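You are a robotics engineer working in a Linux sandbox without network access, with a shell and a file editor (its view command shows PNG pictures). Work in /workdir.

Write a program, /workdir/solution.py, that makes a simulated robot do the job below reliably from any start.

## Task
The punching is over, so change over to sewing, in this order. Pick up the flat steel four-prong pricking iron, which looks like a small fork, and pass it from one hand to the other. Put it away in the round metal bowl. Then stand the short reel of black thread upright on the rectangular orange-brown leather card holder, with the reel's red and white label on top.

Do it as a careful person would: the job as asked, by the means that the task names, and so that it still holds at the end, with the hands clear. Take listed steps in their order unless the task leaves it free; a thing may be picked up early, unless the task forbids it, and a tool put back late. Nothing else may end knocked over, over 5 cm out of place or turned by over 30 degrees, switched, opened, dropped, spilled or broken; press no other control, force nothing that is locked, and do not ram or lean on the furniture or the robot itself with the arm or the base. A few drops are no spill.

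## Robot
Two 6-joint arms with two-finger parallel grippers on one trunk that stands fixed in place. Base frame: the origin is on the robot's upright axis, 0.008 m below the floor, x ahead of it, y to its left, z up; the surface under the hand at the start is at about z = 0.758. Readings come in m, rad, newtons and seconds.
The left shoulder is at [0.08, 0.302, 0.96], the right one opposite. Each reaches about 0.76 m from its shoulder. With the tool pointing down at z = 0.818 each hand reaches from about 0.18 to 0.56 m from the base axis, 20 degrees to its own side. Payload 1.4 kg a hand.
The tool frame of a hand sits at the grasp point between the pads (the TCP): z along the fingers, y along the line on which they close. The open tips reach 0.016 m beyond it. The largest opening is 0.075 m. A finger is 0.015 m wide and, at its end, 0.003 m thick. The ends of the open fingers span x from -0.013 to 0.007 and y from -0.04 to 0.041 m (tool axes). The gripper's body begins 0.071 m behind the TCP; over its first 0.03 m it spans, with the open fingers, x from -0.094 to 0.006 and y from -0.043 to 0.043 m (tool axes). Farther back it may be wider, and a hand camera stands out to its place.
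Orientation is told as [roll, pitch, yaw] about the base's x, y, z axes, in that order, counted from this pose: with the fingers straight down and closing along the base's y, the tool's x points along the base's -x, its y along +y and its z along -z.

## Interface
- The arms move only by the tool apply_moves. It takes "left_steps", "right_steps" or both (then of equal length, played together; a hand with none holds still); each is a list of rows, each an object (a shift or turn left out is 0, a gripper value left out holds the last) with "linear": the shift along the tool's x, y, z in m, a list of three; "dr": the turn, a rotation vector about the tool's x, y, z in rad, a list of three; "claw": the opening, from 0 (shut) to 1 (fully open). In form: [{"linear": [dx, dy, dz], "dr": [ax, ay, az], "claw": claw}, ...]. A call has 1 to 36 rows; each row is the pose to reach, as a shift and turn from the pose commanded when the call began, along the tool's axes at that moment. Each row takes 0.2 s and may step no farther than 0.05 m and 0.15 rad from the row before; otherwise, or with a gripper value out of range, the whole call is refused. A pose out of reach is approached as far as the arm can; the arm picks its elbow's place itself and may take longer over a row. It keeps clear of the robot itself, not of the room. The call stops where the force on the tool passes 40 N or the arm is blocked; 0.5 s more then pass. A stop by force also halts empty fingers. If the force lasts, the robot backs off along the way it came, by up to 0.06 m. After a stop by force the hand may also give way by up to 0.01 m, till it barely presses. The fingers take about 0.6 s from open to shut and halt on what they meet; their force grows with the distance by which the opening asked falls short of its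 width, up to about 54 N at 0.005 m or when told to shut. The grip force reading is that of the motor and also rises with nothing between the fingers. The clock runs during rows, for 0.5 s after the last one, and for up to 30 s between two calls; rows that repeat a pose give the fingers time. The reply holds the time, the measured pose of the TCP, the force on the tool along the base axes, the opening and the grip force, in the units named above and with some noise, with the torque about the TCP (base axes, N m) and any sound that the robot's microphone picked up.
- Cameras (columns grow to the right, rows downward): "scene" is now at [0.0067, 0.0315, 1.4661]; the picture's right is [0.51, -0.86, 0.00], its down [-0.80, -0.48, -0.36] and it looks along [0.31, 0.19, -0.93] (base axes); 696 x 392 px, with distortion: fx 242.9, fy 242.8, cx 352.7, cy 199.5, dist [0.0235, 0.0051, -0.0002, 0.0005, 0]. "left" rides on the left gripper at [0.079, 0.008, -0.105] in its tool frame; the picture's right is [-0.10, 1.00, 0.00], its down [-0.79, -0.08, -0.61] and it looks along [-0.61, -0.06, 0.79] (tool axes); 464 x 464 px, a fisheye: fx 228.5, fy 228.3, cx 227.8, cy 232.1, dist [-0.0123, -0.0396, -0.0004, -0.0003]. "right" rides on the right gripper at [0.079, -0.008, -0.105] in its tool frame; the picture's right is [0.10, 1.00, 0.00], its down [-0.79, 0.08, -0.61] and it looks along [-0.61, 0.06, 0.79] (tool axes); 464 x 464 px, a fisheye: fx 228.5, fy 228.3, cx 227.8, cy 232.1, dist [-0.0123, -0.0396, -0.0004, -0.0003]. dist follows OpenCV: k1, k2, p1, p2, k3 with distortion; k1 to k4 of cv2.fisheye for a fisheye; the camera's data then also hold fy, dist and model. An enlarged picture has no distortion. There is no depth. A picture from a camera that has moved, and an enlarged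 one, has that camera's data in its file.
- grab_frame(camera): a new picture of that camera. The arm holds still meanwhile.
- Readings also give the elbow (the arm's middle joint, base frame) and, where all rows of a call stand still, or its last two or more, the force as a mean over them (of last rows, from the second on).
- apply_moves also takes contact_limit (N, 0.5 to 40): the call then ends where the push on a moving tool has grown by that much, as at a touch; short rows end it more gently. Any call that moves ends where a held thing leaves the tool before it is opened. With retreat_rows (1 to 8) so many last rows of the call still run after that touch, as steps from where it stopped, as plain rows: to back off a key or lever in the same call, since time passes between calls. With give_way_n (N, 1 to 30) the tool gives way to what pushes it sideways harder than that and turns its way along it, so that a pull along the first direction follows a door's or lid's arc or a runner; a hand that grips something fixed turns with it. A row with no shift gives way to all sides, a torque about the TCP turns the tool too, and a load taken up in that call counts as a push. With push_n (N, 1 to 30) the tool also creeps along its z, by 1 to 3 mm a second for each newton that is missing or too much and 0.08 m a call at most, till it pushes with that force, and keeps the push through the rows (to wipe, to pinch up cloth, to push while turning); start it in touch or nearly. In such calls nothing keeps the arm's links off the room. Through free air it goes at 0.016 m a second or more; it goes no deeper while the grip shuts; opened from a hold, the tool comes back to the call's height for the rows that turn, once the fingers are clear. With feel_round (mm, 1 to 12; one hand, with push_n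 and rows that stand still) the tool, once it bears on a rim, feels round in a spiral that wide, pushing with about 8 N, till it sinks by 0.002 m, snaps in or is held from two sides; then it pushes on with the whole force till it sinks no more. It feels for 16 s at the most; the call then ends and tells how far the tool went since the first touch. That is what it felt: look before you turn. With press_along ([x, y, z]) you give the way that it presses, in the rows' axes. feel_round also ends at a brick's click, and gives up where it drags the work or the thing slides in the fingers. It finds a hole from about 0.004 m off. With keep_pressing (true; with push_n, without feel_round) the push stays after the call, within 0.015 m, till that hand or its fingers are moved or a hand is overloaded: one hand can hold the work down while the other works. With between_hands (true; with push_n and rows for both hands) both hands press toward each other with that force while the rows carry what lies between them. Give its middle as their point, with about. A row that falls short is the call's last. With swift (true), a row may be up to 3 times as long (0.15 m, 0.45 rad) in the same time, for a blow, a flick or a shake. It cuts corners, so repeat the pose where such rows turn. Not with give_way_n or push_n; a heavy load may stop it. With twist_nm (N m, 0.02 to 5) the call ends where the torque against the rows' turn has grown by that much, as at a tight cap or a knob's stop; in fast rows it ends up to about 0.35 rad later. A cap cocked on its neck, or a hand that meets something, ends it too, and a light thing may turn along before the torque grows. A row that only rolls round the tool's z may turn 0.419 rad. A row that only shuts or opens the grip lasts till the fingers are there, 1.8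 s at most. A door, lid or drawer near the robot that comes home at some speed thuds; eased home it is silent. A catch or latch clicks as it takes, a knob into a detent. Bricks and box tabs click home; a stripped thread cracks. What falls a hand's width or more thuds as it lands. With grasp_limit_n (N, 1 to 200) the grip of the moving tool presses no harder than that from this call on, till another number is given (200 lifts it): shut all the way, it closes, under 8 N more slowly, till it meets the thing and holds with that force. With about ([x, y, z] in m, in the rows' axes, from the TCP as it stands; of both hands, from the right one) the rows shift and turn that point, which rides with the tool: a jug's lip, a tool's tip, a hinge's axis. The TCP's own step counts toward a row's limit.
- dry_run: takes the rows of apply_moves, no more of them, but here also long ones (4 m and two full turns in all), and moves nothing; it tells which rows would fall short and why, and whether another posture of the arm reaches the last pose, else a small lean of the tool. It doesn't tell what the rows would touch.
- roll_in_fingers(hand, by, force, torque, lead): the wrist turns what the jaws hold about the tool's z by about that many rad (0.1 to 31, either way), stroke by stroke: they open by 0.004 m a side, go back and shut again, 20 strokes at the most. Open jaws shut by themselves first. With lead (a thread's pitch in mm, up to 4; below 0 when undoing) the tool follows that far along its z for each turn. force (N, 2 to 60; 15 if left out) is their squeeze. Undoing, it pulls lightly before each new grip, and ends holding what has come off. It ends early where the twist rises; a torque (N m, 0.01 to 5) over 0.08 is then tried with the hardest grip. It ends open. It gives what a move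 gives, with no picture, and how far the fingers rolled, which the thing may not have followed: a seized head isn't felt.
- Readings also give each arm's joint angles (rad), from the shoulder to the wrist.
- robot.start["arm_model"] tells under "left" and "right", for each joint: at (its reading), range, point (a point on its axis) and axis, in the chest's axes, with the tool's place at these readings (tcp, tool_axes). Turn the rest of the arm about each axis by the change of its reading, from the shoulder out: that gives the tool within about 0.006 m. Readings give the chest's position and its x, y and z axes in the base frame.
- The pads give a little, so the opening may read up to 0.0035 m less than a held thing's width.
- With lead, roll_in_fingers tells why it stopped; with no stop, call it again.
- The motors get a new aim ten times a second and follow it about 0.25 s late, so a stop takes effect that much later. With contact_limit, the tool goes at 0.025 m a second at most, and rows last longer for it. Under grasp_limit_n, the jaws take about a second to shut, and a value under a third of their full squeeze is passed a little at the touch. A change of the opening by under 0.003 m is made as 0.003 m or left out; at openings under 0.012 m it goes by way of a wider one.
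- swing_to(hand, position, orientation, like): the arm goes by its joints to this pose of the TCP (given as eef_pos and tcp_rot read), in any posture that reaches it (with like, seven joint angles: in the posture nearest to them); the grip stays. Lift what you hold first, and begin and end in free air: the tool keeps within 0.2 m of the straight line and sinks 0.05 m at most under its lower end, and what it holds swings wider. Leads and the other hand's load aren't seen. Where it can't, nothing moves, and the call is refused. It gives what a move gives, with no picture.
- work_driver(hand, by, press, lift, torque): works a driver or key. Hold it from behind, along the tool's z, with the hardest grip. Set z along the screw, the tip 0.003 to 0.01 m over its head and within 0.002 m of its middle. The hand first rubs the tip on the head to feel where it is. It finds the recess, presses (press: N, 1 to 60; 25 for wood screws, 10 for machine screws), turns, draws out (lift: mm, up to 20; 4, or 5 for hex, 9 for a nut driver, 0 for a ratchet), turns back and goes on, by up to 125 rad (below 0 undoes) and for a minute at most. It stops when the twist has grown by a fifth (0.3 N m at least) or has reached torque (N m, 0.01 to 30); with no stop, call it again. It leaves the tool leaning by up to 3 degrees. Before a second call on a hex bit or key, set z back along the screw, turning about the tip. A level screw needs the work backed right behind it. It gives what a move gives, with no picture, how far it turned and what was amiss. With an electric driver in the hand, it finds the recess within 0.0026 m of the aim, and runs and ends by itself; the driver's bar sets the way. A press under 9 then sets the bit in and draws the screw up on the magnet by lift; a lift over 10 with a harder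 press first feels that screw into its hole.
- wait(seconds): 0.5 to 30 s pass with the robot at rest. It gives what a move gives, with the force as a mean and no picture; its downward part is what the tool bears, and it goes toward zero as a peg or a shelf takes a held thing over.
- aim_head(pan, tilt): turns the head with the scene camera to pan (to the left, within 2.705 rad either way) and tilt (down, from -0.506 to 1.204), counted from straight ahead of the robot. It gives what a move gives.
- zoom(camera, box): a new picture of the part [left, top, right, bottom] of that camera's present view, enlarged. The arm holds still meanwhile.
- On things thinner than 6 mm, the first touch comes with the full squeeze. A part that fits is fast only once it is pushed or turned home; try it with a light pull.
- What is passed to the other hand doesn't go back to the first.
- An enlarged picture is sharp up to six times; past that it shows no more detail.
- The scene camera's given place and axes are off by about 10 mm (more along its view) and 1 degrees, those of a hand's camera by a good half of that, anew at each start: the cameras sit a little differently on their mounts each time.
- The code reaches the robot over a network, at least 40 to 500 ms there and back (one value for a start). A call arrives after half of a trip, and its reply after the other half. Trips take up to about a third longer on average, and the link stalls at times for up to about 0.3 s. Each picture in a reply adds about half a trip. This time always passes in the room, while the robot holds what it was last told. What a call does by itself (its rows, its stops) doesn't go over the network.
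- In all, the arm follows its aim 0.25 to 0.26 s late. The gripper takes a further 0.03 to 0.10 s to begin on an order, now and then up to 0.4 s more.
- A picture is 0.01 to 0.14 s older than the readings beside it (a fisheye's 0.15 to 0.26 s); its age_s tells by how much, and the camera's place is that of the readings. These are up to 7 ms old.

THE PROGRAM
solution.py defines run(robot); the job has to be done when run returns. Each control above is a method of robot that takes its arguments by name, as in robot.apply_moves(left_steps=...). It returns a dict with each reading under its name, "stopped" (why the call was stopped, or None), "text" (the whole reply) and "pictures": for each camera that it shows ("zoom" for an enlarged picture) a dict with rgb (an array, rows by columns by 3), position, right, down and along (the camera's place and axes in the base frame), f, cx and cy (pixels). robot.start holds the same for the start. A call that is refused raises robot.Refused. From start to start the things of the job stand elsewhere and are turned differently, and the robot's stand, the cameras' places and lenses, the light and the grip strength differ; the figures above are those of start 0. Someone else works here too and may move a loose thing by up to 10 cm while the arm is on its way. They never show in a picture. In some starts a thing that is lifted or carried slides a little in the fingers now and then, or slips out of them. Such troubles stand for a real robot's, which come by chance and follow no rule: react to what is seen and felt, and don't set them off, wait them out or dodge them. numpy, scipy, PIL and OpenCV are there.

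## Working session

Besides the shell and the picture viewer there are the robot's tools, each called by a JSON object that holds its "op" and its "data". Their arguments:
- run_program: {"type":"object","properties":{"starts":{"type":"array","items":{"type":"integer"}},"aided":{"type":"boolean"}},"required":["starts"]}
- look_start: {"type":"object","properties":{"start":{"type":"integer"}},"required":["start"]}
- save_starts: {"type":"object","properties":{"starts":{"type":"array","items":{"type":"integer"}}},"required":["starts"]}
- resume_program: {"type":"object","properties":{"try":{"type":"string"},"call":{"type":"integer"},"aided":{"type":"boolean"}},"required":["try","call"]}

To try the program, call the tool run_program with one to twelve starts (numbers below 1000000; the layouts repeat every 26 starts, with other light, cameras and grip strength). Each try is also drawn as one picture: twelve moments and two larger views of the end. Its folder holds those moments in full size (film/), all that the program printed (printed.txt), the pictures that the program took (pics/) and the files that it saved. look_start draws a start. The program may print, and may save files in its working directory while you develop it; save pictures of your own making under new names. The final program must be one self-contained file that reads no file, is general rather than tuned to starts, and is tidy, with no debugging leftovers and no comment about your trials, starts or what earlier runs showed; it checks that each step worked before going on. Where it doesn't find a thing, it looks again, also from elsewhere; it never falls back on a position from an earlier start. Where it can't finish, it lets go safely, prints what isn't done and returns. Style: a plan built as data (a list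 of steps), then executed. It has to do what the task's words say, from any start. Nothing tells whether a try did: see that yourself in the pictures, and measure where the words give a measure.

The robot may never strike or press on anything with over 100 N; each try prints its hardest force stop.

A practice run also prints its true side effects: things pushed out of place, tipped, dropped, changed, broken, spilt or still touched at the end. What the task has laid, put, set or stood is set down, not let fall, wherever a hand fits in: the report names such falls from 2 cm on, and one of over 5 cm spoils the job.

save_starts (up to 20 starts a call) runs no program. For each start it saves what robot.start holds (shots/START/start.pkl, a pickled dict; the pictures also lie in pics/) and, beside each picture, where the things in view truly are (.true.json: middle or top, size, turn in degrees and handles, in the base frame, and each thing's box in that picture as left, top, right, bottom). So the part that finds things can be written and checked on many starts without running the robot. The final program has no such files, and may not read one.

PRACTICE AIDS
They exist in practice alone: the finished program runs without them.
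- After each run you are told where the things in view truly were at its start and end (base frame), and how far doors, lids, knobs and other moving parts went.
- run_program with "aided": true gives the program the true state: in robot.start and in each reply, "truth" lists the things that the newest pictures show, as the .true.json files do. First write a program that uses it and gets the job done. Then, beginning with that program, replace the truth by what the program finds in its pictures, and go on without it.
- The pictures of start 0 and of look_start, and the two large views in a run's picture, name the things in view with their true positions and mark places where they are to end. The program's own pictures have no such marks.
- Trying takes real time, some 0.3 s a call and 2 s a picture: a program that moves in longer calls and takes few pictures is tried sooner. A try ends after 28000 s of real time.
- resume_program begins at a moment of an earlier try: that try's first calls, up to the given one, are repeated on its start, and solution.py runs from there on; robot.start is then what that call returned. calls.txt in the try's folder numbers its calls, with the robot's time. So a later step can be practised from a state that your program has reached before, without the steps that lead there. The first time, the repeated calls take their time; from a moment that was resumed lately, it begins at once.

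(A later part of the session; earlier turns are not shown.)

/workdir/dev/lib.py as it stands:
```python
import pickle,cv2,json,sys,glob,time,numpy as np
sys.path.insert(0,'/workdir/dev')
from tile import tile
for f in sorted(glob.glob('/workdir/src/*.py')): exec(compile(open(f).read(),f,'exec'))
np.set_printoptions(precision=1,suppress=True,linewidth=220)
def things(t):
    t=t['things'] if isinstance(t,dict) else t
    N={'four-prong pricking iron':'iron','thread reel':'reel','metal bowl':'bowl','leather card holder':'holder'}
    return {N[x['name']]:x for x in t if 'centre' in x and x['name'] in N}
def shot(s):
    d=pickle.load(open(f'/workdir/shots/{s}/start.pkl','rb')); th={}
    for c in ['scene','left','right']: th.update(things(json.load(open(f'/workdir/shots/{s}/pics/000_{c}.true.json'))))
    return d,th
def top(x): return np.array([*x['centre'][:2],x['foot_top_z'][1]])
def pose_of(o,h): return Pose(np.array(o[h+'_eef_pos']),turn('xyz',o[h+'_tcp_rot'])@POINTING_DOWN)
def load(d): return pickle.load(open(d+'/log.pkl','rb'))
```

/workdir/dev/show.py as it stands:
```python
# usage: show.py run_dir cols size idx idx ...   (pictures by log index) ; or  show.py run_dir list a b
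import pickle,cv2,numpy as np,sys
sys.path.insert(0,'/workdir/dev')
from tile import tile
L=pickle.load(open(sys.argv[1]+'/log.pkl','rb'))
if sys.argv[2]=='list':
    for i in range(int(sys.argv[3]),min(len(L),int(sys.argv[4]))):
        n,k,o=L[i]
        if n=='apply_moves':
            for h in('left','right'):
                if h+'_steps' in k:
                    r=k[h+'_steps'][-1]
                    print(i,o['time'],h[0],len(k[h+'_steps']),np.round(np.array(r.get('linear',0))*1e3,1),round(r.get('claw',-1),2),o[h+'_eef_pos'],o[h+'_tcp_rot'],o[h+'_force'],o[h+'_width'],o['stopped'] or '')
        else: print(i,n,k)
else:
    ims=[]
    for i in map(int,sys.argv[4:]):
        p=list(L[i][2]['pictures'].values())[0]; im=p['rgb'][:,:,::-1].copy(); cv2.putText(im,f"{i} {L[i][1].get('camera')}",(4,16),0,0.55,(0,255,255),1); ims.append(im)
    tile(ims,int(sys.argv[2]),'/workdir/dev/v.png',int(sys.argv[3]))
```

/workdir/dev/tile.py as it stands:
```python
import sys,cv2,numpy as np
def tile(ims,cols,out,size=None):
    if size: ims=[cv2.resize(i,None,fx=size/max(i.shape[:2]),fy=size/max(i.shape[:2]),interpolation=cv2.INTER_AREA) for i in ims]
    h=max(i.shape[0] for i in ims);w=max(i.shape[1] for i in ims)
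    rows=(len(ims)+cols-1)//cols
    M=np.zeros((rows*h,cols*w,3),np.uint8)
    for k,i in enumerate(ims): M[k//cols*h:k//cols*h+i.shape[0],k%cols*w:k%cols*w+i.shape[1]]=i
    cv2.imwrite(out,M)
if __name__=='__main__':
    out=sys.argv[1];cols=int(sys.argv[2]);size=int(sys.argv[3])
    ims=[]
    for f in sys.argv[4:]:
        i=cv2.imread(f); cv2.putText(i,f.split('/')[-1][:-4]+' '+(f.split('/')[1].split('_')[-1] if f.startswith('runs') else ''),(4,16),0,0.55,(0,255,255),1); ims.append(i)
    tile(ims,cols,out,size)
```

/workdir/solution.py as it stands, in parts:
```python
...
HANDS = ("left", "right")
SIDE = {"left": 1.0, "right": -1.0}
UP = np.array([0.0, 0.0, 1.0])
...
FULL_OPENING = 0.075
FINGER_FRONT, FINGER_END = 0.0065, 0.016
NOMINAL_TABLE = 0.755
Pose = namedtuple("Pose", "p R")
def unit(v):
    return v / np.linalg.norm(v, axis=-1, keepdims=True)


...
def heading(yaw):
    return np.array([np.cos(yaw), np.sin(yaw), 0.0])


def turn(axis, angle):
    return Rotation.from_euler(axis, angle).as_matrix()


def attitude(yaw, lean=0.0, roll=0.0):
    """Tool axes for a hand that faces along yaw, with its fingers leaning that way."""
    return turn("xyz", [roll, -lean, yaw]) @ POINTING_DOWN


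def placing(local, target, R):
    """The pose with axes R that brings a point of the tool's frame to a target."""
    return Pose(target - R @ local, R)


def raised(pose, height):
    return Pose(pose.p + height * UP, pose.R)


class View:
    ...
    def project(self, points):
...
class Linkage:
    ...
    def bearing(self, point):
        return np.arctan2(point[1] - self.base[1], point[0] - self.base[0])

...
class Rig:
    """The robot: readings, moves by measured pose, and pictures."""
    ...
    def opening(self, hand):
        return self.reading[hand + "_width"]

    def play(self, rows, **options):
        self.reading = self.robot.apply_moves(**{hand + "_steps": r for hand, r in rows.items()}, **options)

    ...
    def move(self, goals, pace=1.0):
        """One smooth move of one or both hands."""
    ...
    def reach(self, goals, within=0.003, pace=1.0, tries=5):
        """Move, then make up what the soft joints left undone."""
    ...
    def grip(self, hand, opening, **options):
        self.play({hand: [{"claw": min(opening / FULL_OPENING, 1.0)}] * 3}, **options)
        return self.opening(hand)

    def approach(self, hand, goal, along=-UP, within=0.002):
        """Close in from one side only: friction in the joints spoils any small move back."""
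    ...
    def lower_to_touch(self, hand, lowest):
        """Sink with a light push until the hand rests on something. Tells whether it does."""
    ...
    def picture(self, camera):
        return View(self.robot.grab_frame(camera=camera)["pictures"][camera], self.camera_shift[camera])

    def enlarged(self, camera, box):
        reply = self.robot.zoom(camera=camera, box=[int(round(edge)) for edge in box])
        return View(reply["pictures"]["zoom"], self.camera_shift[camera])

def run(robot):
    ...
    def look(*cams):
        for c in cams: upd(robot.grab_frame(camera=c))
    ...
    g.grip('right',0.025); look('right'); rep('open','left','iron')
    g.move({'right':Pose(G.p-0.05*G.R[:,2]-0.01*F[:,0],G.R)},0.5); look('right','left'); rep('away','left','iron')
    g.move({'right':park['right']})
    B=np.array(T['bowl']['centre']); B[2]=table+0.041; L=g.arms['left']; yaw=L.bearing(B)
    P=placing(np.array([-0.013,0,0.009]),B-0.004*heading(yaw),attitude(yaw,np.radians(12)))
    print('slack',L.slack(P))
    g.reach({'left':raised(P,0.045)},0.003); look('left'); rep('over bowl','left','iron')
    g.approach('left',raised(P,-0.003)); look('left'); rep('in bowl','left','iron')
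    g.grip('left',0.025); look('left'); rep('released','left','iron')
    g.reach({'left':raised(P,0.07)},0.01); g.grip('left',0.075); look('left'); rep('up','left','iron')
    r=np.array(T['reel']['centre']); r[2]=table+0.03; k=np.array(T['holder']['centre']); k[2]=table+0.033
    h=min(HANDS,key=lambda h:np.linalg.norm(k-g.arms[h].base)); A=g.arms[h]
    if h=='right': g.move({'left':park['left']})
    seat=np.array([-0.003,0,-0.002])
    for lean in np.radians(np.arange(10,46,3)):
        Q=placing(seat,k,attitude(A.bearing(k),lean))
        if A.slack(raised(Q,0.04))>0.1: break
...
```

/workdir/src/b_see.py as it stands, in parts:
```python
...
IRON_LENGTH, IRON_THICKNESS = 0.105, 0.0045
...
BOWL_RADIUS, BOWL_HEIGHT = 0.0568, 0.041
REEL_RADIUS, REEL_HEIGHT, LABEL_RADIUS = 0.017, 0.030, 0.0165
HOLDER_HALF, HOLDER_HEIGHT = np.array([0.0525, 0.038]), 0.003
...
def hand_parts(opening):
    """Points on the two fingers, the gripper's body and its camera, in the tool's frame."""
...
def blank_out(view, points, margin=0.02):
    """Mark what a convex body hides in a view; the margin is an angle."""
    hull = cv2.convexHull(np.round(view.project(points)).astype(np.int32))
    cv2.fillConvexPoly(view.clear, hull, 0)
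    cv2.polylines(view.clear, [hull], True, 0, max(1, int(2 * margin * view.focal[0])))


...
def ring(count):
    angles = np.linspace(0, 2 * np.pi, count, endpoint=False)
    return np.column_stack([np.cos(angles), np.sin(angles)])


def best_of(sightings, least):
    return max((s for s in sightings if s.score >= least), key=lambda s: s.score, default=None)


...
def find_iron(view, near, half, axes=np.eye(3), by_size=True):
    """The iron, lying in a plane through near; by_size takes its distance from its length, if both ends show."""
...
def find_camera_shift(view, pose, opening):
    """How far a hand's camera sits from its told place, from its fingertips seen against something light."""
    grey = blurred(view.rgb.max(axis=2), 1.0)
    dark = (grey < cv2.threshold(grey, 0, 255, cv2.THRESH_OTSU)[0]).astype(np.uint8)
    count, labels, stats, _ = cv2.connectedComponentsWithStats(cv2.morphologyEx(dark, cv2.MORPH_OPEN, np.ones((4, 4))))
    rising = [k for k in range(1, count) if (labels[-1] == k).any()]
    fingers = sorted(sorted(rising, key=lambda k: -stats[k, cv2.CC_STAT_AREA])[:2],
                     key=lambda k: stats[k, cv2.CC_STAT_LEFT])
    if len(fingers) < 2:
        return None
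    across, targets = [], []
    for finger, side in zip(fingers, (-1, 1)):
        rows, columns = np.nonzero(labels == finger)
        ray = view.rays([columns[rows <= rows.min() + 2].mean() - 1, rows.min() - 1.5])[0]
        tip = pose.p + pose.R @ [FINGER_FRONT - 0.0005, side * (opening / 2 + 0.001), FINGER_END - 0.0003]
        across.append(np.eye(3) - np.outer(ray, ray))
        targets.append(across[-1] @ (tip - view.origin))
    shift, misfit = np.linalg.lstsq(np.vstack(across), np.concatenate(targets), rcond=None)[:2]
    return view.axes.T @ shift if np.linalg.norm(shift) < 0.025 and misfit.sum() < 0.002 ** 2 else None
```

```bash
cd /workdir; sed -i 's|side \* (opening / 2 + 0.001), FINGER_END - 0.0003|side * (opening / 2 + 0.0004), FINGER_END - 0.0003|' src/b_see.py
cat > src/c_job.py <<'E'


# ---------------------------------------------------------------- the job

Kind = namedtuple("Kind", "find height radius")
KINDS = {"iron": Kind(find_iron, IRON_THICKNESS, IRON_LENGTH / 2),
         "bowl": Kind(find_bowl, BOWL_HEIGHT, BOWL_RADIUS),
         "reel": Kind(find_reel, REEL_HEIGHT, REEL_RADIUS),
         "holder": Kind(find_holder, HOLDER_HEIGHT, np.linalg.norm(HOLDER_HALF))}

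# What a hand holds: the thing's point and axis in the tool's frame, and the opening at which it was taken.
Load = namedtuple("Load", "hand name point axis width")

TIP_SEAT = np.array([0.001, 0.0, FINGER_END - IRON_THICKNESS])  # where the iron's top lies when pinched off the table
PAD_SEAT = np.array([-0.003, 0.0, 0.0])  # the middle of the pads
HOVER = 0.08


class Setback(Exception):
    """A step did not work."""


class Job:
    def __init__(self, robot):
        self.rig = Rig(robot)
        self.table = NOMINAL_TABLE
        self.things = {}
        self.load = None
        self.iron_hand = None  # set once the iron has been passed

    # ---- room to move

    def clearance(self, pose, opening, ignore=None):
        """The hand's least distance from the table, the bowl and the reel; fingers may go down to the table."""
        parts = [pose.p + part @ pose.R.T for part in hand_parts(opening)]
        points = np.vstack(parts)
        room = np.vstack(parts[2:])[:, 2].min() - self.table
        for name in {"bowl", "reel"} - {ignore}:
            offsets = points - self.things[name].point
            beside = np.linalg.norm(offsets[:, :2], axis=1) - KINDS[name].radius
            room = min(room, np.maximum(beside, offsets[:, 2]).min())
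        return room

    def strain(self, hand, pose, opening, ignore=None):
        """A cost that grows near the arm's limits and near things; from 100 on the pose will not do."""
        slack = min(self.rig.arms[hand].slack(raised(pose, height)) for height in (0.0, 0.02))
        room = self.clearance(pose, opening, ignore) if slack > 0.03 else 0.0
        if room < 0.004:
            return 100.0
        return 30 * max(0.3 - slack, 0) ** 2 + 6000 * max(0.028 - room, 0) ** 2

    def above(self, hand, pose, height):
        """The pose raised, and drawn in as far as the arm's reach asks for."""
        arm, pose = self.rig.arms[hand], raised(pose, height)
        poses = [Pose(pose.p - back * heading(arm.bearing(pose.p)), pose.R) for back in np.arange(0, 0.08, 0.003)]
        return next((p for p in poses if arm.slack(p) > 0.05), pose)

    def rise(self, hand, height):
        pose = self.rig.pose(hand)
        if pose.p[2] < self.table + height - 0.012:
            self.rig.reach({hand: self.above(hand, pose, self.table + height - pose.p[2])}, 0.012, pace=0.7)

    def travel(self, hand, goal):
        """Go to a pose, over the things if it is far."""
        now = self.rig.pose(hand)
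        if np.linalg.norm((goal.p - now.p)[:2]) > 0.025 or Rotation.from_matrix(now.R.T @ goal.R).magnitude() > 0.2:
            self.rise(hand, HOVER + FINGER_END)
        self.rig.reach({hand: goal}, 0.015, pace=0.7 if self.load else 1.0)

    def park(self):
        """Take the empty hands out to the sides."""
        goals = {hand: Pose(np.array([0.27, 0.43 * SIDE[hand], 0.98]), attitude(0.0))
                 for hand in HANDS if not self.load or self.load.hand != hand}
        goals = {hand: goal for hand, goal in goals.items() if np.linalg.norm(goal.p - self.rig.pose(hand).p) > 0.03}
        for hand in goals:
            self.rise(hand, HOVER + FINGER_END)
        if goals:
            self.rig.reach(goals, 0.03)

    # ---- looking

    def hand_view(self, hand):
        view, pose = self.rig.picture(hand), self.rig.pose(hand)
        rows, columns = np.indices(view.clear.shape)
        view.clear[np.hypot(rows - rows.mean(), columns - columns.mean()) > 0.48 * len(rows)] = 0
        for part in hand_parts(self.rig.opening(hand))[:3]:
            blank_out(view, pose.p + part @ pose.R.T)
        return view

    def load_points(self):
        """Points round the held thing, in the tool's frame."""
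        name, point, axis = self.load[1:4]
        ends, radius = ((-IRON_LENGTH / 2, IRON_LENGTH / 2), 0.007) if name == "iron" else ((-REEL_HEIGHT, 0.0), REEL_RADIUS)
        across = np.array([[0.0, 1.0, 0.0], unit(np.cross(axis, [0.0, 1.0, 0.0]))])
        return np.vstack([point + end * axis + radius * ring(8) @ across for end in np.linspace(*ends, 4)])

    def glance(self, hand, name):
        """Look for a thing with a hand's camera, where it was and then round about."""
        view, pose = self.hand_view(hand), self.rig.pose(hand)
        if self.load and self.load.hand == hand:
            blank_out(view, pose.p + self.load_points() @ pose.R.T)
        kind, near = KINDS[name], self.things[name].point
        seen = kind.find(view, near, kind.radius + 0.15)
        if seen:
            self.things[name] = seen = kind.find(view, seen.point, kind.radius + 0.035) or seen
        return seen

    def head_view(self, overview, middle, half):
        corners = [middle + np.array([*(np.array(signs) * half), 0.0]) for signs in itertools.product((-1, 1), repeat=2)]
        pixels = np.clip(overview.project(corners), 0, overview.rgb.shape[1::-1])
        return self.rig.enlarged("scene", [*pixels.min(axis=0), *pixels.max(axis=0)])

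    def from_afar(self, view, name, middle, half):
        """A thing in a distant view, put at its height above the table, since its size tells little there."""
        height = self.table + KINDS[name].height
        seen = KINDS[name].find(view, np.array([*middle[:2], height]), half)
        if seen:
            sight = seen.point - view.origin
            return seen._replace(point=view.origin + sight * (height - view.origin[2]) / sight[2])

    def survey(self, names):
        """Find things anywhere on the table: with the head, in several directions, then with the hands."""
        missing = set(names)
        self.park()
        for pan in (0.0, 0.3, -0.3):
            self.rig.reading = self.rig.robot.aim_head(pan=pan, tilt=1.05)
            overview = self.rig.picture("scene")
            areas = [(np.array([0.47, y + pan / 2, self.table]), (0.29, 0.29)) for y in (-0.15, 0.2)]
            views = [self.head_view(overview, *area) for area in areas]
            for name in sorted(missing):
                seen = best_of(filter(None, [self.from_afar(v, name, *area) for v, area in zip(views, areas)]), 0)
                if seen:
                    self.things[name] = seen
                    missing.remove(name)
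            if not missing:
                return
        raise Setback("cannot find the " + " or the ".join(sorted(missing)))

    def close_in(self, hand, name, plan, heights):
        """Come down over a thing in stages, looking at each. Gives the planned pose after the last look."""
        for _ in range(5):
            goal = plan()
            self.travel(hand, self.above(hand, goal, heights[0]))
            for height in (*heights[1:], None):
                if not self.glance(hand, name):
                    self.survey([name])
                    break
                self.table = self.things[name].point[2] - KINDS[name].height
                earlier, goal = goal, plan()
                if (np.linalg.norm((goal.p - earlier.p)[:2]) > (0.025 if height else 0.012)
                        or Rotation.from_matrix(earlier.R.T @ goal.R).magnitude() > 0.3):
                    break
                if height is None:
                    return goal
                self.rig.approach(hand, self.above(hand, goal, height), within=0.003)
        raise Setback(f"the hand does not come to rest over the {name}")

    def easiest(self, hand, options, opening, ignore=None):
        """Of (cost, pose) pairs, the pair that is best with its strain added."""
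        return min(((cost + self.strain(hand, pose, opening, ignore), pose) for cost, pose in options),
                   key=lambda option: option[0])

    def check_load(self):
        load = self.load
        if self.rig.opening(load.hand) < 0.5 * load.width:
            self.load = None
            raise Setback(f"the {load.name} has slipped out of the {load.hand} hand")

    # ---- steps

    def calibrate_cameras(self):
        pending = list(HANDS)
        for yaw, lean in ((0.0, 1.2), (-0.4, 1.3), (0.4, 1.3)):
            self.rig.move({hand: Pose(np.array([0.42, 0.33 * SIDE[hand], 1.0]), attitude(yaw * SIDE[hand], lean))
                           for hand in pending})
            self.rig.play({hand: [{"claw": 1.0}] * 2 for hand in pending})
            for hand in list(pending):
                view = self.rig.enlarged(hand, [140, 100, 320, 280])
                shift = find_camera_shift(view, self.rig.pose(hand), self.rig.opening(hand))
                if shift is not None:
                    self.rig.camera_shift[hand] = shift
                    pending.remove(hand)
            if not pending:
                return

    def find_things(self):
        self.survey(KINDS)

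    def iron_grasp(self, hand):
        """Cost and pose to pinch the iron's handle; before the pass, a long end is left free toward the camera."""
        iron, options = self.things["iron"], []
        for way, offset, cost in ((-iron.axis, 0.037, 0.0), (iron.axis, 0.010, 0.3)):
            target = iron.point + (0.0 if self.iron_hand else offset) * way
            for lean, roll in itertools.product(np.arange(-0.15, 0.6, 0.05), (0.0, -0.12, 0.12, -0.24, 0.24)):
                pose = placing(TIP_SEAT, target, attitude(np.arctan2(way[1], way[0]), lean, roll))
                options.append((cost + 3 * abs(lean) + 8 * abs(roll), pose))
        return self.easiest(hand, options, 0.034)

    def pick_iron(self):
        if self.load:
            return
        rig = self.rig
        hand = self.iron_hand or "right"
        rig.grip(hand, 0.034)
        goal = self.close_in(hand, "iron", lambda: self.iron_grasp(hand)[1], (HOVER, 0.03))
        rig.approach(hand, raised(goal, 0.008))
        if not rig.lower_to_touch(hand, goal.p[2] - 0.03):
            raise Setback("the fingers do not meet the table")
        pose = rig.pose(hand)
        self.table = (pose.p + np.vstack(hand_parts(rig.opening(hand))) @ pose.R.T)[:, 2].min()
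        near = np.array([*self.things["iron"].point[:2], self.table + IRON_THICKNESS])
        iron = find_iron(self.hand_view(hand), near, 0.09, by_size=False)
        if not iron:
            raise Setback("the iron is not between the fingers")
        width = rig.grip(hand, 0.0, grasp_limit_n=200)
        if not 0.003 < width < 0.016:
            raise Setback("the fingers have missed the iron")
        self.load = Load(hand, "iron", (iron.point - pose.p) @ pose.R * [1, 0, 1], unit(iron.axis @ pose.R * [1, 0, 1]), width)
        self.rise(hand, HOVER + FINGER_END)
        self.check_load()

    def meeting(self, giver, spot, yaw):
        """Poses of the giving and the taking hand, and the way in which the taker closes in."""
        load, side = self.load, -SIDE[giver]
        free = load.axis * np.sign(load.axis[0])
        held = turn("y", -np.arctan2(free[2], free[0]))
        frame = attitude(yaw, 0.0, 0.7 * side)
        along = max((TIP_SEAT - load.point) @ free + 0.042, 0.0)
        give = placing(load.point + along * free + IRON_THICKNESS / 2 * held[:, 2], spot, frame @ held.T)
        take = placing(PAD_SEAT + 0.002 * UP, spot, frame @ turn("x", side * np.pi / 2) @ turn("y", -0.44))
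        return give, take, -side * frame[:, 1]

    def pass_iron(self):
        rig, giver = self.rig, self.load.hand
        taker = HANDS[1 - HANDS.index(giver)]
        give, take, inward = self.meeting(giver, np.array([0.37, 0.0, self.table + 0.09]), 0.0)
        rig.grip(taker, 0.036)
        self.travel(giver, give)
        self.travel(taker, Pose(take.p - 0.09 * inward, take.R))
        self.check_load()
        now = rig.pose(giver)
        take = Pose(now.p + now.R @ give.R.T @ (take.p - give.p), take.R)
        self.probe("offer", giver); self.probe("offer", taker)
        rig.approach(taker, Pose(take.p - 0.04 * inward, take.R), inward)
        self.probe("near", giver); self.probe("near", taker)
        rig.approach(taker, take, inward)
        self.probe("in", giver); self.probe("in", taker)
        width = rig.grip(taker, 0.0, grasp_limit_n=200)
        self.probe("shut", giver); self.probe("shut", taker)
        give, take = rig.pose(giver), rig.pose(taker)
        load = self.load
        self.load = Load(taker, "iron", (give.p + give.R @ load.point - take.p) @ take.R * [1, 0, 1],
                         unit(give.R @ load.axis @ take.R * [1, 0, 1]), width)
        self.iron_hand = taker
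        rig.grip(giver, 0.026)
        self.probe("open", giver)
        rig.reach({giver: Pose(give.p + give.R @ [-0.01, 0.0, -0.05], give.R)}, 0.012, pace=0.6)
        self.probe("away", giver)
        self.park()

    def bowl_pose(self, hand):
        load, rim, options = self.load, self.things["bowl"].point, []
        ahead = self.rig.arms[hand].bearing(rim)
        for aside, lean in itertools.product((0.0, -0.3, 0.3, -0.6, 0.6), np.arange(0.0, 0.75, 0.03)):
            R = attitude(ahead + aside, lean)
            axis = R @ load.axis
            pose = placing(load.point, rim + 0.02 * axis[2] * axis * [1, 1, 0] - 0.003 * UP, R)
            options.append((abs(aside) + lean + 8 * abs(abs(axis[2]) - 0.22), pose))
        return self.easiest(hand, options, 0.025, "bowl")

    def stow_iron(self):
        rig, hand = self.rig, self.load.hand
        goal = self.close_in(hand, "bowl", lambda: self.bowl_pose(hand)[1], (0.06, 0.03))
        rig.approach(hand, goal)
        self.probe("in bowl", hand)
        rig.grip(hand, 0.024)
        self.probe("released", hand)
        self.load = None
        self.rise(hand, 0.11)
        rig.grip(hand, FULL_OPENING)
        self.probe("up", hand)

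    def reel_pose(self, hand, top, lean, seat=PAD_SEAT):
        ahead = self.rig.arms[hand].bearing(top)
        options = [(0.5 * abs(aside), placing(seat, top, attitude(ahead + aside, lean)))
                   for aside in np.arange(-1.2, 1.21, 0.15)]
        return self.easiest(hand, options, 0.066, "reel")

    def holder_pose(self, hand, lean, seat=PAD_SEAT):
        holder = self.things["holder"]
        inward = -heading(self.rig.arms[hand].bearing(holder.point))
        options = [(80 * short, self.reel_pose(hand, holder.point + short * inward + REEL_HEIGHT * UP, lean, seat))
                   for short in (0.0, 0.008, 0.016)]
        return min(((extra + cost, pose) for extra, (cost, pose) in options), key=lambda option: option[0])

    def pick_reel(self):
        rig = self.rig
        self.survey(["reel", "holder", "bowl"])
        _, hand, lean = min((self.reel_pose(hand, self.things["reel"].point, lean)[0] + self.holder_pose(hand, lean)[0]
                             + 2 * abs(lean - 0.4), hand, lean) for hand in HANDS for lean in np.arange(0.1, 0.85, 0.06))
        rig.grip(hand, 0.066)
        goal = self.close_in(hand, "reel", lambda: self.reel_pose(hand, self.things["reel"].point, lean)[1], (HOVER, 0.035))
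        rig.approach(hand, goal)
        self.glance(hand, "reel")
        width = rig.grip(hand, 0.0, grasp_limit_n=30)
        reel, pose = self.glance(hand, "reel"), rig.pose(hand)
        self.load = Load(hand, "reel", (reel.point - pose.p) @ pose.R, UP @ pose.R, width)
        self.rise(hand, 0.09)
        self.check_load()

    def stand_reel(self):
        rig, load = self.rig, self.load
        hand, lean = load.hand, np.arcsin(-load.axis[0])
        goal = self.close_in(hand, "holder", lambda: self.holder_pose(hand, lean, load.point)[1], (0.06, 0.03))
        rig.approach(hand, raised(goal, 0.01))
        rig.lower_to_touch(hand, goal.p[2] - 0.03)
        self.probe("touch", hand)
        rig.grip(hand, 0.066)
        self.load = None
        self.rise(hand, 0.11)
        self.glance(hand, "reel")
        self.survey(["reel", "holder", "bowl"])


def run(robot):
    job = Job(robot)
    for step in (Job.calibrate_cameras, Job.find_things, Job.pick_iron, Job.pass_iron, Job.stow_iron, Job.pick_reel, Job.stand_reel):
        step(job)
E
cat > dev/spy.py <<'E'


# ======== practice-only logging wrapper
import pickle as _pk, traceback as _tb
_N={'four-prong pricking iron':'iron','thread reel':'reel','metal bowl':'bowl','leather card holder':'holder'}
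_T={}; _OUT=[]; _EV=[]
def _say(*a): _OUT.append('[%d] '%(len(SPY.log)-1)+' '.join(str(x) for x in a))
def _mm(v): return (np.asarray(v)*1e3).round(1).tolist()
class _Spy:
    def __init__(s,r):
        s._r=r; s.start=r.start; s.Refused=r.Refused; s.log=[('start',{},r.start)]
    def __getattr__(s,n):
        f=getattr(s._r,n)
        def g(**k):
            try: o=f(**k)
            except s.Refused as e: _say('REFUSED',n,e); raise
            s.log.append((n,k,o))
            t=o.get('truth') or []
            if o.get('pictures'):
                for x in (t['things'] if isinstance(t,dict) else t):
                    if 'centre' in x and x['name'] in _N: _T[_N[x['name']]]=dict(x,at=len(s.log)-1)
            if o.get('stopped'): _say('STOPPED',o['stopped'])
            ex=[l for l in o['text'].split('\n') if not l.startswith(('left_','right_','time','chest','head','left joints','right joints','taken','stopped')) and 'of its own' not in l]
            if ex: _say('TEXT',ex)
            return o
        return g
def _top(n): return np.array([*_T[n]['centre'][:2],_T[n]['foot_top_z'][1]])
def _wrap(cls,name,after):
    if not hasattr(cls,name): return
    f=getattr(cls,name)
    def g(self,*a,**k):
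        r=f(self,*a,**k)
        try: after(self,r,*a,**k)
        except Exception: _say('spy error',_tb.format_exc()[-300:])
        return r
    setattr(cls,name,g)
def _gl(j,r,hand,name,*a,**k):
    p=j.rig.pose(hand)
    _say('glance',hand,name,'MISS' if r is None else ('at',_mm(r.point),'local',_mm((r.point-p.p)@p.R),'score',round(float(r.score),2)),('err',_mm(r.point-_top(name))) if r is not None and name in _T else '')
def _probe(j,tag,hand):
    j.hand_view(hand); _state(j,tag)
def _state(j,tag):
    l=j.load; n=l.name if l else 'iron'; s=''
    if l:
        p=j.rig.pose(l.hand); a=p.R@l.axis
        s=('believe',_mm(p.p+p.R@l.point),round(np.degrees(np.arctan2(a[1],a[0]))),round(np.degrees(np.arcsin(a[2]))),'local',_mm(l.point))
    _say(tag,'w',[j.rig.opening(h) for h in HANDS],s,('true',n,_T[n]['centre'],_T[n]['yaw'],_T[n]['tilt'],_T[n]['foot_top_z'],_T[n]['at']) if n in _T else '')
Job.probe=_probe
_wrap(Job,'glance',_gl)
_wrap(Job,'hand_view',lambda j,r,hand,*a,**k:_EV.append((len(SPY.log)-1,hand,dict(table=j.table,things={n:tuple(s) for n,s in j.things.items()},load=tuple(j.load) if j.load else None,shift=dict(j.rig.camera_shift),reading={k:v for k,v in j.rig.reading.items() if k!='pictures'}))))
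_wrap(Job,'survey',lambda j,r,names,*a,**k:_say('survey',{n:(_mm(j.things[n].point-(_top(n) if n in _T else 0)),round(float(j.things[n].score),2)) for n in names}))
_wrap(Rig,'lower_to_touch',lambda g,r,hand,*a,**k:_say('touch',r,_mm(g.pose(hand).p),g.reading[hand+'_force']))
_wrap(Rig,'grip',lambda g,r,hand,w,**k:_say('grip',hand,w,'->',r,g.reading[hand+'_finger_force']) if w==0 else None)
_wrap(Rig,'approach',lambda g,r,hand,goal,*a,**k:_say('  approach off',_mm(g.pose(hand).p-goal.p)) if np.linalg.norm(g.pose(hand).p-goal.p)>0.004 else None)
def _step(f):
    def g(j):
        _say('==',f.__name__,j.rig.reading['time'])
        try: f(j)
        except Setback as e: _say('SETBACK',e); raise
        finally:
            if f.__name__=='calibrate_cameras': _say({h:_mm(j.rig.camera_shift[h]) for h in HANDS})
            elif j.load: _state(j,'  end')
    return g
if 'PLAN' in globals(): PLAN=[s._replace(do=_step(s.do)) for s in PLAN]
_run=run
def run(robot):
    global SPY
    SPY=_Spy(robot)
    try: _run(SPY)
    except Exception: print(_tb.format_exc()); raise
    finally:
        _pk.dump(SPY.log,open('log.pkl','wb')); _pk.dump(_EV,open('ev.pkl','wb')); open('trace.txt','w').write('\n'.join(_OUT).replace("'",'')+'\n')
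E
cat src/*.py dev/spy.py > solution.py; df -h . | tail -1
```

```text
/dev/vda        252G  1.7G   80G   3% /
```

{"op": "run_program", "data": {"starts": [1,2], "aided": true}}

```text
start 1: the program crashed; ended at 137 s after 85 calls; force stops 0; side effects: thread reel is still touched; picture: runs/008_start1/film.png
truly, at the start (base frame, m): four-prong pricking iron middle [0.319, -0.18, 0.749], turned 154.0 degrees; metal bowl top [0.443, 0.134, 0.748], turned -4.0 degrees; thread reel middle [0.357, -0.011, 0.761], turned -175.0 degrees; leather card holder middle [0.591, -0.065, 0.748], turned -100.0 degrees; metal bowl middle [0.443, 0.134, 0.767], turned -4.0 degrees
truly, at the end (base frame, m): four-prong pricking iron middle [0.427, 0.14, 0.776], turned 154.0 degrees; metal bowl top [0.443, 0.135, 0.748], turned -3.0 degrees; thread reel middle [0.357, -0.01, 0.762], turned -176.0 degrees; leather card holder middle [0.591, -0.065, 0.748], turned -100.0 degrees; metal bowl middle [0.443, 0.135, 0.767], turned -3.0 degrees; tape backing scrap middle [0.718, -0.062, 0.747], its own corners [[0.702, -0.062, 0.747], [0.705, -0.07, 0.747], [0.732, -0.062, 0.747], [0.73, -0.055, 0.747]], 100% lying open; pencil middle [0.753, -0.044, 0.75], turned -169.0 degrees; double-sided tape roll middle [0.605, 0.486, 0.755], turned -83.0 degrees; mallet middle [0.723, -0.157, 0.753], turned -170.0 degrees; clear ruler middle [0.693, 0.25, 0.748], turned 158.0 degrees
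Traceback (most recent call last):
  File "solution.py", line 874, in run
    try: _run(SPY)
         ~~~~^^^^^
  File "solution.py", line 805, in run
    step(job)
    ~~~~^^^^^
  File "solution.py", line 784, in pick_reel
    self.load = Load(hand, "reel", (reel.point - pose.p) @ pose.R, UP @ pose.R, width)
                                    ^^^^^^^^^^
AttributeError: 'NoneType' object has no attribute 'point'

Traceback (most recent call last):
  File "solution.py", line 874, in run
    try: _run(SPY)
         ~~~~^^^^^
  File "solution.py", line 805, in run
    step(job)
    ~~~~^^^^^
  File "solution.py", line 784, in pick_reel
    self.load = Load(hand, "reel", (reel.point - pose.p) @ pose.R, UP @ pose.R, width)
                                    ^^^^^^^^^^
AttributeError: 'NoneType' object has no attribute 'point'

start 2: the program crashed; ended at 122 s after 79 calls; force stops 0; side effects: thread reel is still touched; picture: runs/008_start2/film.png
truly, at the start (base frame, m): four-prong pricking iron middle [0.382, -0.155, 0.758], turned -108.0 degrees; metal bowl top [0.416, 0.24, 0.757], turned 148.0 degrees; thread reel middle [0.344, 0.072, 0.77], turned 34.0 degrees; leather card holder middle [0.431, -0.03, 0.757], turned 153.0 degrees; metal bowl middle [0.416, 0.24, 0.776], turned 148.0 degrees
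truly, at the end (base frame, m): four-prong pricking iron middle [0.402, 0.243, 0.785], turned 171.0 degrees; metal bowl top [0.417, 0.24, 0.757], turned 148.0 degrees; thread reel middle [0.343, 0.071, 0.771], turned 34.0 degrees; leather card holder middle [0.431, -0.03, 0.757], turned 153.0 degrees; metal bowl middle [0.417, 0.24, 0.776], turned 148.0 degrees; tape backing scrap middle [0.734, -0.043, 0.756], its own corners [[0.717, -0.041, 0.756], [0.719, -0.05, 0.756], [0.748, -0.044, 0.756], [0.746, -0.037, 0.756]], 100% lying open; pencil middle [0.77, -0.028, 0.759], turned -174.0 degrees; clear ruler middle [0.735, 0.271, 0.757], turned 153.0 degrees
Traceback (most recent call last):
  File "solution.py", line 874, in run
    try: _run(SPY)
         ~~~~^^^^^
  File "solution.py", line 805, in run
    step(job)
    ~~~~^^^^^
  File "solution.py", line 784, in pick_reel
    self.load = Load(hand, "reel", (reel.point - pose.p) @ pose.R, UP @ pose.R, width)
                                    ^^^^^^^^^^
AttributeError: 'NoneType' object has no attribute 'point'

Traceback (most recent call last):
  File "solution.py", line 874, in run
    try: _run(SPY)
         ~~~~^^^^^
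  File "solution.py", line 805, in run
    step(job)
    ~~~~^^^^^
  File "solution.py", line 784, in pick_reel
    self.load = Load(hand, "reel", (reel.point - pose.p) @ pose.R, UP @ pose.R, width)
                                    ^^^^^^^^^^
AttributeError: 'NoneType' object has no attribute 'point'
```

```bash
cd /workdir; cat runs/008_start1/trace.txt | cut -c1-230; grep -E "glance|shut|bowl|released|grip" runs/008_start2/trace.txt | cut -c1-230;  python3 dev/show.py runs/008_start1 5 380 $(grep -E "\] (offer|near|in|shut|away|up) " runs/008_start1/trace.txt | sed 's/\[\([0-9]*\).*/\1/') 85
```

```text
[9] survey {iron: ([-11.7, 3.1, 8.5], 0.98), bowl: ([-10.8, -0.4, 8.0], 0.81), reel: ([-8.5, 1.9, 9.0], 1.0), holder: ([-14.5, 1.8, 9.0], 1.0)}
[12] glance right iron (at, [320.1, -176.0, 750.3], local, [-0.9, 10.5, 101.4], score, 0.98) (err, [1.1, 4.0, -0.7])
[15] glance right iron (at, [320.9, -176.7, 746.3], local, [11.3, -1.2, 46.9], score, 0.97) (err, [1.9, 3.3, -4.7])
[20] touch True [332.4, -180.4, 761.2] [-1.5, 0.1, 6.0]
[22] grip right 0.0 -> 0.0051 58.9
[28] offer w [0.0359, 0.0051] (believe, [399.3, -5.5, 844.4], -1, 1, local, [14.9, -0.0, 11.5]) (true, iron, [0.402, -0.011, 0.84], -180.0, 39, [0.833, 0.847], 28)
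[29] offer w [0.0359, 0.0051] (believe, [399.3, -5.5, 844.4], -1, 1, local, [14.9, -0.0, 11.5]) (true, iron, [0.402, -0.011, 0.84], -180.0, 39, [0.833, 0.847], 29)
[33] near w [0.0359, 0.0051] (believe, [399.3, -5.5, 844.4], -1, 1, local, [14.9, -0.0, 11.5]) (true, iron, [0.402, -0.011, 0.84], -180.0, 39, [0.833, 0.847], 33)
[34] near w [0.0359, 0.0051] (believe, [399.3, -5.5, 844.4], -1, 1, local, [14.9, -0.0, 11.5]) (true, iron, [0.402, -0.011, 0.84], -180.0, 39, [0.833, 0.847], 34)
[40] in w [0.0359, 0.0051] (believe, [403.0, -15.2, 834.5], 0, 2, local, [14.9, -0.0, 11.5]) (true, iron, [0.403, -0.017, 0.833], -179.0, 38, [0.826, 0.839], 40)
[41] in w [0.0359, 0.0051] (believe, [403.0, -15.2, 834.5], 0, 2, local, [14.9, -0.0, 11.5]) (true, iron, [0.401, -0.015, 0.834], -179.0, 38, [0.827, 0.842], 41)
[42] grip left 0.0 -> 0.0035 58.9
[43] shut w [0.0035, 0.0051] (believe, [398.6, -7.1, 839.1], 0, 1, local, [14.9, -0.0, 11.5]) (true, iron, [0.402, -0.013, 0.834], -179.0, 39, [0.827, 0.841], 43)
[44] shut w [0.0035, 0.0051] (believe, [398.6, -7.1, 839.1], 0, 1, local, [14.9, -0.0, 11.5]) (true, iron, [0.402, -0.013, 0.834], -179.0, 39, [0.827, 0.841], 44)
[46] open w [0.0035, 0.0261] (believe, [398.1, -15.6, 850.0], -1, 2, local, [-27.7, 0.0, 14.9]) (true, iron, [0.401, -0.013, 0.834], -179.0, 40, [0.827, 0.841], 46)
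[48] away w [0.0035, 0.0261] (believe, [398.1, -15.6, 850.0], -1, 2, local, [-27.7, 0.0, 14.9]) (true, iron, [0.401, -0.013, 0.834], -179.0, 40, [0.827, 0.841], 48)
[51] glance left bowl (at, [444.6, 125.8, 790.9], local, [-37.2, 1.1, 77.8], score, 0.77) (err, [1.6, -8.2, 2.9])
[55] glance left bowl (at, [444.2, 126.6, 789.2], local, [-23.9, 0.2, 43.7], score, 0.75) (err, [1.2, -7.4, 1.2])
[62] in bowl w [0.0035, 0.0261] (believe, [441.3, 127.8, 788.3], -24, -12, local, [-27.7, 0.0, 14.9]) (true, iron, [0.437, 0.135, 0.781], 157.0, 91, [0.762, 0.8], 62)
[64] released w [0.0238, 0.0261] (believe, [440.3, 128.0, 789.8], -24, -12, local, [-27.7, 0.0, 14.9]) (true, iron, [0.428, 0.139, 0.777], 153.0, 87, [0.75, 0.803], 64)
[68] up w [0.0745, 0.0261]  (true, iron, [0.427, 0.14, 0.776], 154.0, 87, [0.75, 0.803], 68)
[73] survey {reel: ([-5.2, 1.7, 2.2], 1.0), holder: ([-9.4, 1.2, 2.2], 1.0), bowl: ([-6.5, 1.3, 1.2], 0.81)}
[76] glance right reel (at, [355.8, -0.4, 786.8], local, [13.6, 7.2, 71.1], score, 1.0) (err, [-1.2, 10.6, 10.8])
[80] glance right reel (at, [355.8, -0.6, 784.0], local, [11.3, -0.9, 32.5], score, 1.0) (err, [-1.2, 10.4, 8.0])
[83] glance right reel (at, [357.5, 0.1, 780.6], local, [-2.7, -1.0, 3.5], score, 1.0) (err, [0.5, 11.1, 4.6])
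[84] grip right 0.0 -> 0.0324 27.0
[85] glance right reel MISS 
[9] survey {iron: ([11.2, -0.4, -0.5], 0.98), bowl: ([16.5, 1.3, -1.0], 0.78), reel: ([15.2, 1.8, 0.0], 1.0), holder: ([13.2, -0.2, 0.0], 1.0)}
[12] glance right iron (at, [380.2, -147.9, 756.8], local, [4.8, 14.1, 95.5], score, 0.98) (err, [-1.8, 7.1, -3.2])
[15] glance right iron (at, [377.1, -149.2, 756.0], local, [14.8, 1.9, 43.3], score, 0.96) (err, [-4.9, 5.8, -4.0])
[22] grip right 0.0 -> 0.0052 55.0
[40] grip left 0.0 -> 0.0038 54.8
[41] shut w [0.0038, 0.0052] (believe, [401.5, -1.0, 847.2], 0, 1, local, [13.3, -0.0, 11.6]) (true, iron, [0.402, -0.004, 0.838], -176.0, 39, [0.829, 0.847], 41)
[42] shut w [0.0038, 0.0052] (believe, [401.5, -1.0, 847.2], 0, 1, local, [13.3, -0.0, 11.6]) (true, iron, [0.402, -0.004, 0.838], -176.0, 39, [0.829, 0.847], 42)
[49] glance left bowl (at, [418.7, 238.5, 797.9], local, [-12.0, -3.0, 62.8], score, 0.74) (err, [2.7, -1.5, 0.9])
[52] glance left bowl (at, [417.1, 236.3, 797.7], local, [-26.5, -3.8, 40.6], score, 0.75) (err, [1.1, -3.7, 0.7])
[57] in bowl w [0.0035, 0.0264] (believe, [412.6, 237.3, 796.7], -10, -13, local, [-27.5, 0.0, 14.2]) (true, iron, [0.406, 0.24, 0.791], 170.0, 90, [0.775, 0.806], 57)
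[59] released w [0.0235, 0.0264] (believe, [411.9, 237.4, 797.5], -10, -13, local, [-27.5, 0.0, 14.2]) (true, iron, [0.402, 0.243, 0.785], 171.0, 94, [0.759, 0.811], 59)
[68] survey {reel: ([14.4, 1.4, 1.7], 1.0), holder: ([12.3, -0.0, 1.7], 1.0), bowl: ([15.4, 0.2, 0.7], 0.77)}
[71] glance left reel (at, [344.4, 61.8, 792.6], local, [25.4, -18.7, 70.3], score, 1.0) (err, [0.4, -10.2, 7.6])
[74] glance left reel (at, [341.9, 62.1, 788.4], local, [13.8, -1.1, 34.6], score, 1.0) (err, [-2.1, -9.9, 3.4])
[77] glance left reel (at, [341.3, 61.7, 787.9], local, [-1.7, -0.4, 1.0], score, 1.0) (err, [-2.7, -10.3, 2.9])
[78] grip left 0.0 -> 0.0322 27.8
[79] glance left reel MISS 
```

View /workdir/dev/v.png

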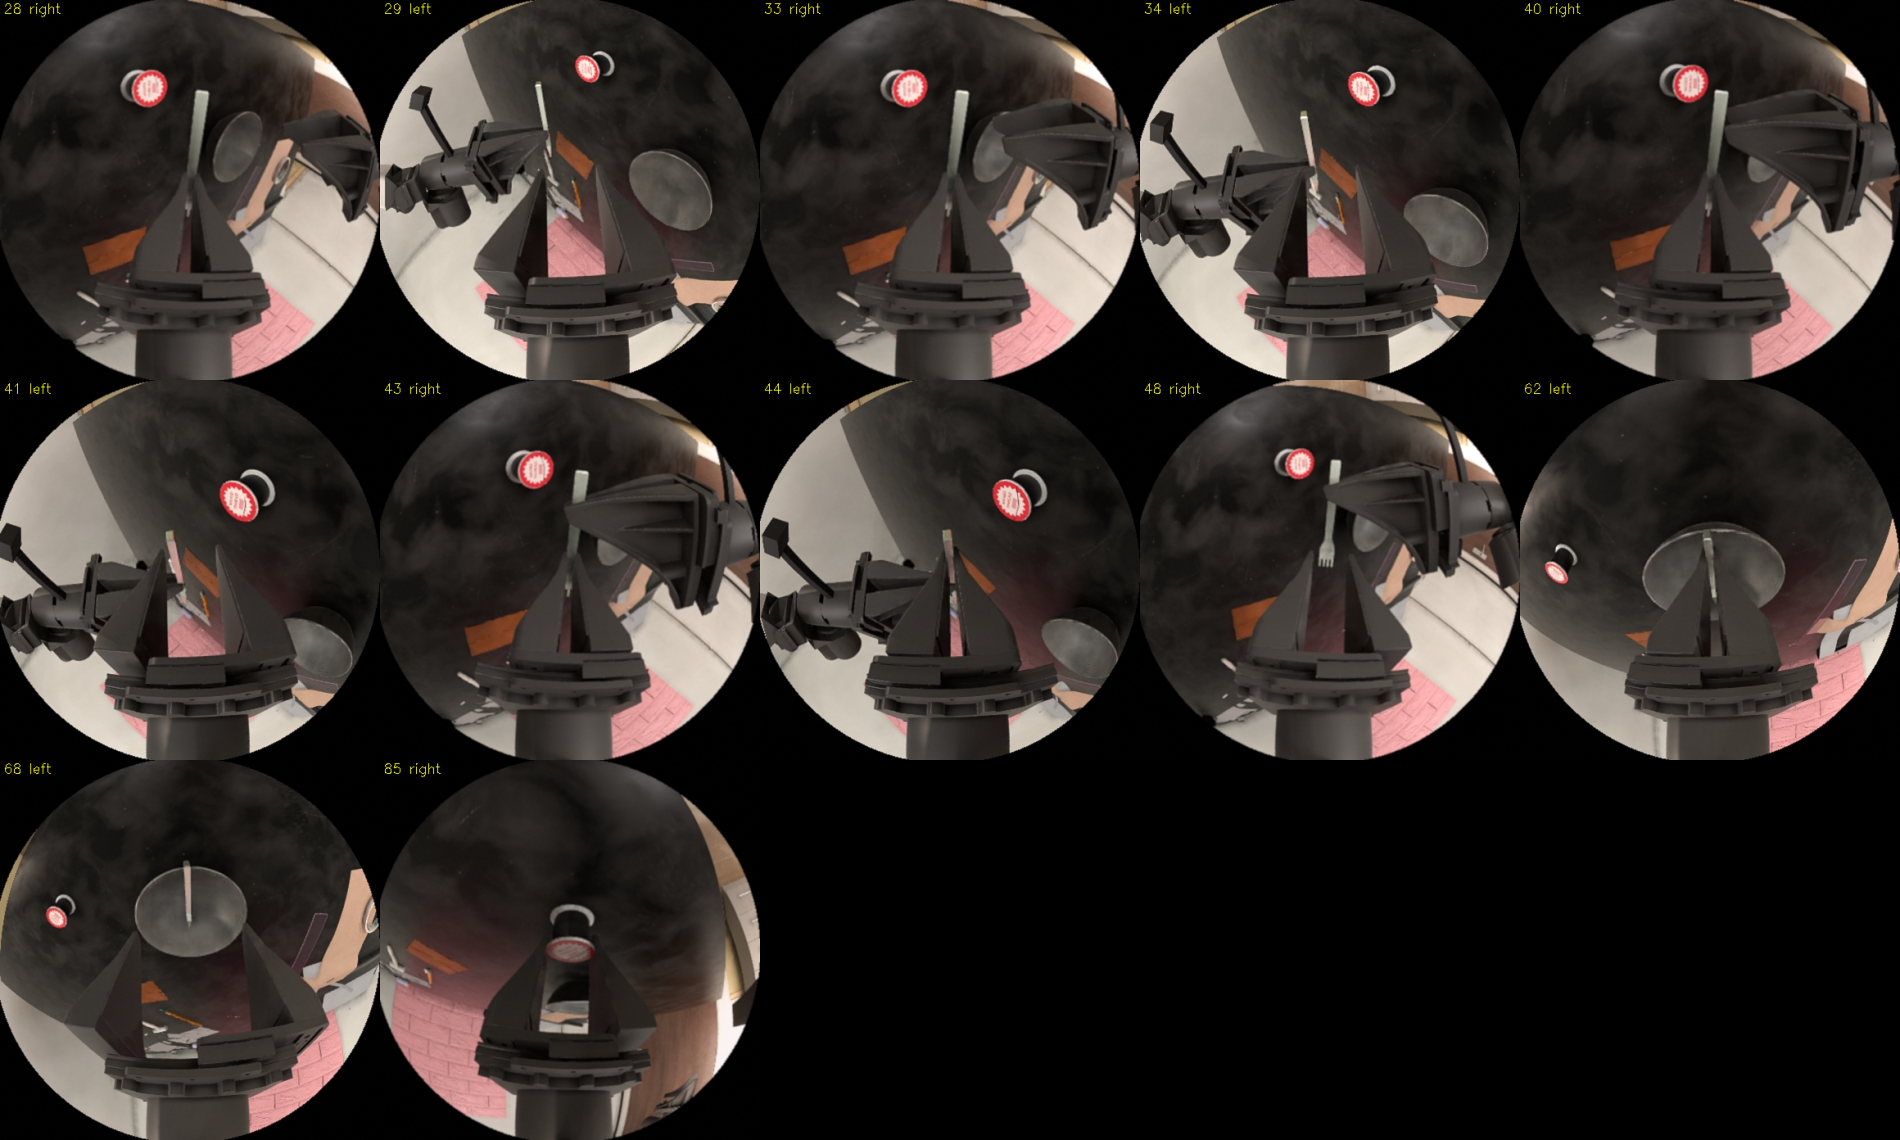

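```bash
cd /workdir; cat > dev/x.py <<'E'
exec(open('dev/lib.py').read())
for d,a,b in (('runs/008_start1',27,43),('runs/008_start2',27,41)):
  L=load(d); F=attitude(0,0,.7)
  for i in range(a,b):
    n,k,o=L[i]
    if n=='apply_moves': print(i,list(k),*[((np.array(o[h+'_eef_pos'])-[.37,0,.84])@F*1e3,np.array(o[h+'_force'])@F) for h in HANDS])
L=load('runs/008_start1')
ims=[cv2.resize(list(L[i][2]['pictures'].values())[0]['rgb'][80:280,130:330,::-1],None,fx=2,fy=2,interpolation=cv2.INTER_CUBIC) for i in (34,40,41,44)]
tile(ims,4,'dev/v.png')
E
python3 dev/x.py | sed 's/array//g'
```

```text
27 ['left_steps'] (([ 2.2, 90.4,  4.6]), ([ 0. ,  1.7, -0.4])) (([-43.9,  -1.3, -18.8]), ([ 3.6, -1.6, -1.8]))
30 ['left_steps'] (([ 5.8, 52. ,  1.2]), ([2.8, 1.2, 0.2])) (([-43.9,  -1.3, -18.8]), ([ 3.3, -1.4, -2.6]))
31 ['left_steps'] (([ 0.7, 42.1, -6.9]), ([0.6, 2.2, 0. ])) (([-43.9,  -1.3, -18.8]), ([ 2.9, -1.9, -1.9]))
32 ['left_steps'] (([ 0.5, 39.3, -3.9]), ([ 0.8,  2.9, -2. ])) (([-43.9,  -1.3, -18.8]), ([ 3.5, -0.7, -2.1]))
35 ['left_steps'] (([ 3.6, 10.4, -1.7]), ([4.1, 4.7, 0. ])) (([-45.2,  -3.9, -18.6]), ([ 4.1, -1.6, -2.6]))
36 ['left_steps'] (([ 1.2,  0.2, -0.4]), ([3.3, 6.9, 1.1])) (([-47.9, -12.7, -16.8]), ([ 2.1, -2.6, -1.8]))
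37 ['left_steps'] (([ 1.1, -1.2, -1.2]), ([1.1, 6.2, 1.3])) (([-48.2, -13.7, -17.1]), ([ 2.9, -3.6, -2.2]))
38 ['left_steps'] (([ 1. , -1.5, -2.2]), ([-0.1,  5.1,  1.6])) (([-48. , -14. , -17.3]), ([ 2.1, -3.5, -2.2]))
39 ['left_steps'] (([ 1. , -1.5, -3.6]), ([-0.4,  3.4,  1.2])) (([-47.4, -14.3, -17.7]), ([ 0.9, -3.1, -2.5]))
42 ['left_steps', 'grasp_limit_n'] (([  3.2,  -3.7, -17.2]), ([-0.4,  1.1,  0.9])) (([-43.3,  -5.7, -15.6]), ([ 2.8, -2.4, -1.6]))
27 ['left_steps'] (([ 3.8, 99.6, -5.9]), ([ 0.7,  1.5, -0.7])) (([-44. ,   3.8, -18.2]), ([-3.6, -0.3,  2. ]))
30 ['left_steps'] (([ 4.1, 56.8, -2.9]), ([ 0.5,  2.7, -1.1])) (([-44. ,   3.8, -18.2]), ([-3.5,  0.7,  1.4]))
31 ['left_steps'] (([ 3.5, 46.7, -4.1]), ([ 0.9,  2.5, -0.5])) (([-44. ,   3.8, -18.2]), ([-2.6,  0.5,  1.6]))
32 ['left_steps'] (([ 4. , 43.1, -1.7]), ([4.4, 2.1, 1.1])) (([-43.9,   3.9, -18.1]), ([-2.3, -0.1,  2. ]))
33 ['left_steps'] (([ 3.2, 42.4, -3. ]), ([3.1, 2.6, 0.6])) (([-44. ,   3.8, -18.2]), ([-3.6,  0.3,  2.3]))
36 ['left_steps'] (([ 1.9, 15.4, -5.4]), ([2.1, 3.1, 0.2])) (([-43.9,   3.8, -18.2]), ([-2.9, -0.6,  1.2]))
37 ['left_steps'] (([ 2.5,  4.6, -4.6]), ([ 1.3,  2.5, -0.6])) (([-43.9,   3.8, -18.2]), ([-3.3, -1.1,  2.7]))
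40 ['left_steps', 'grasp_limit_n'] (([ -0.4,   4.9, -11.8]), ([ 2.1,  1.8, -0.4])) (([-44.7,   4.2, -17.8]), ([-3. ,  0.2,  2. ]))
```

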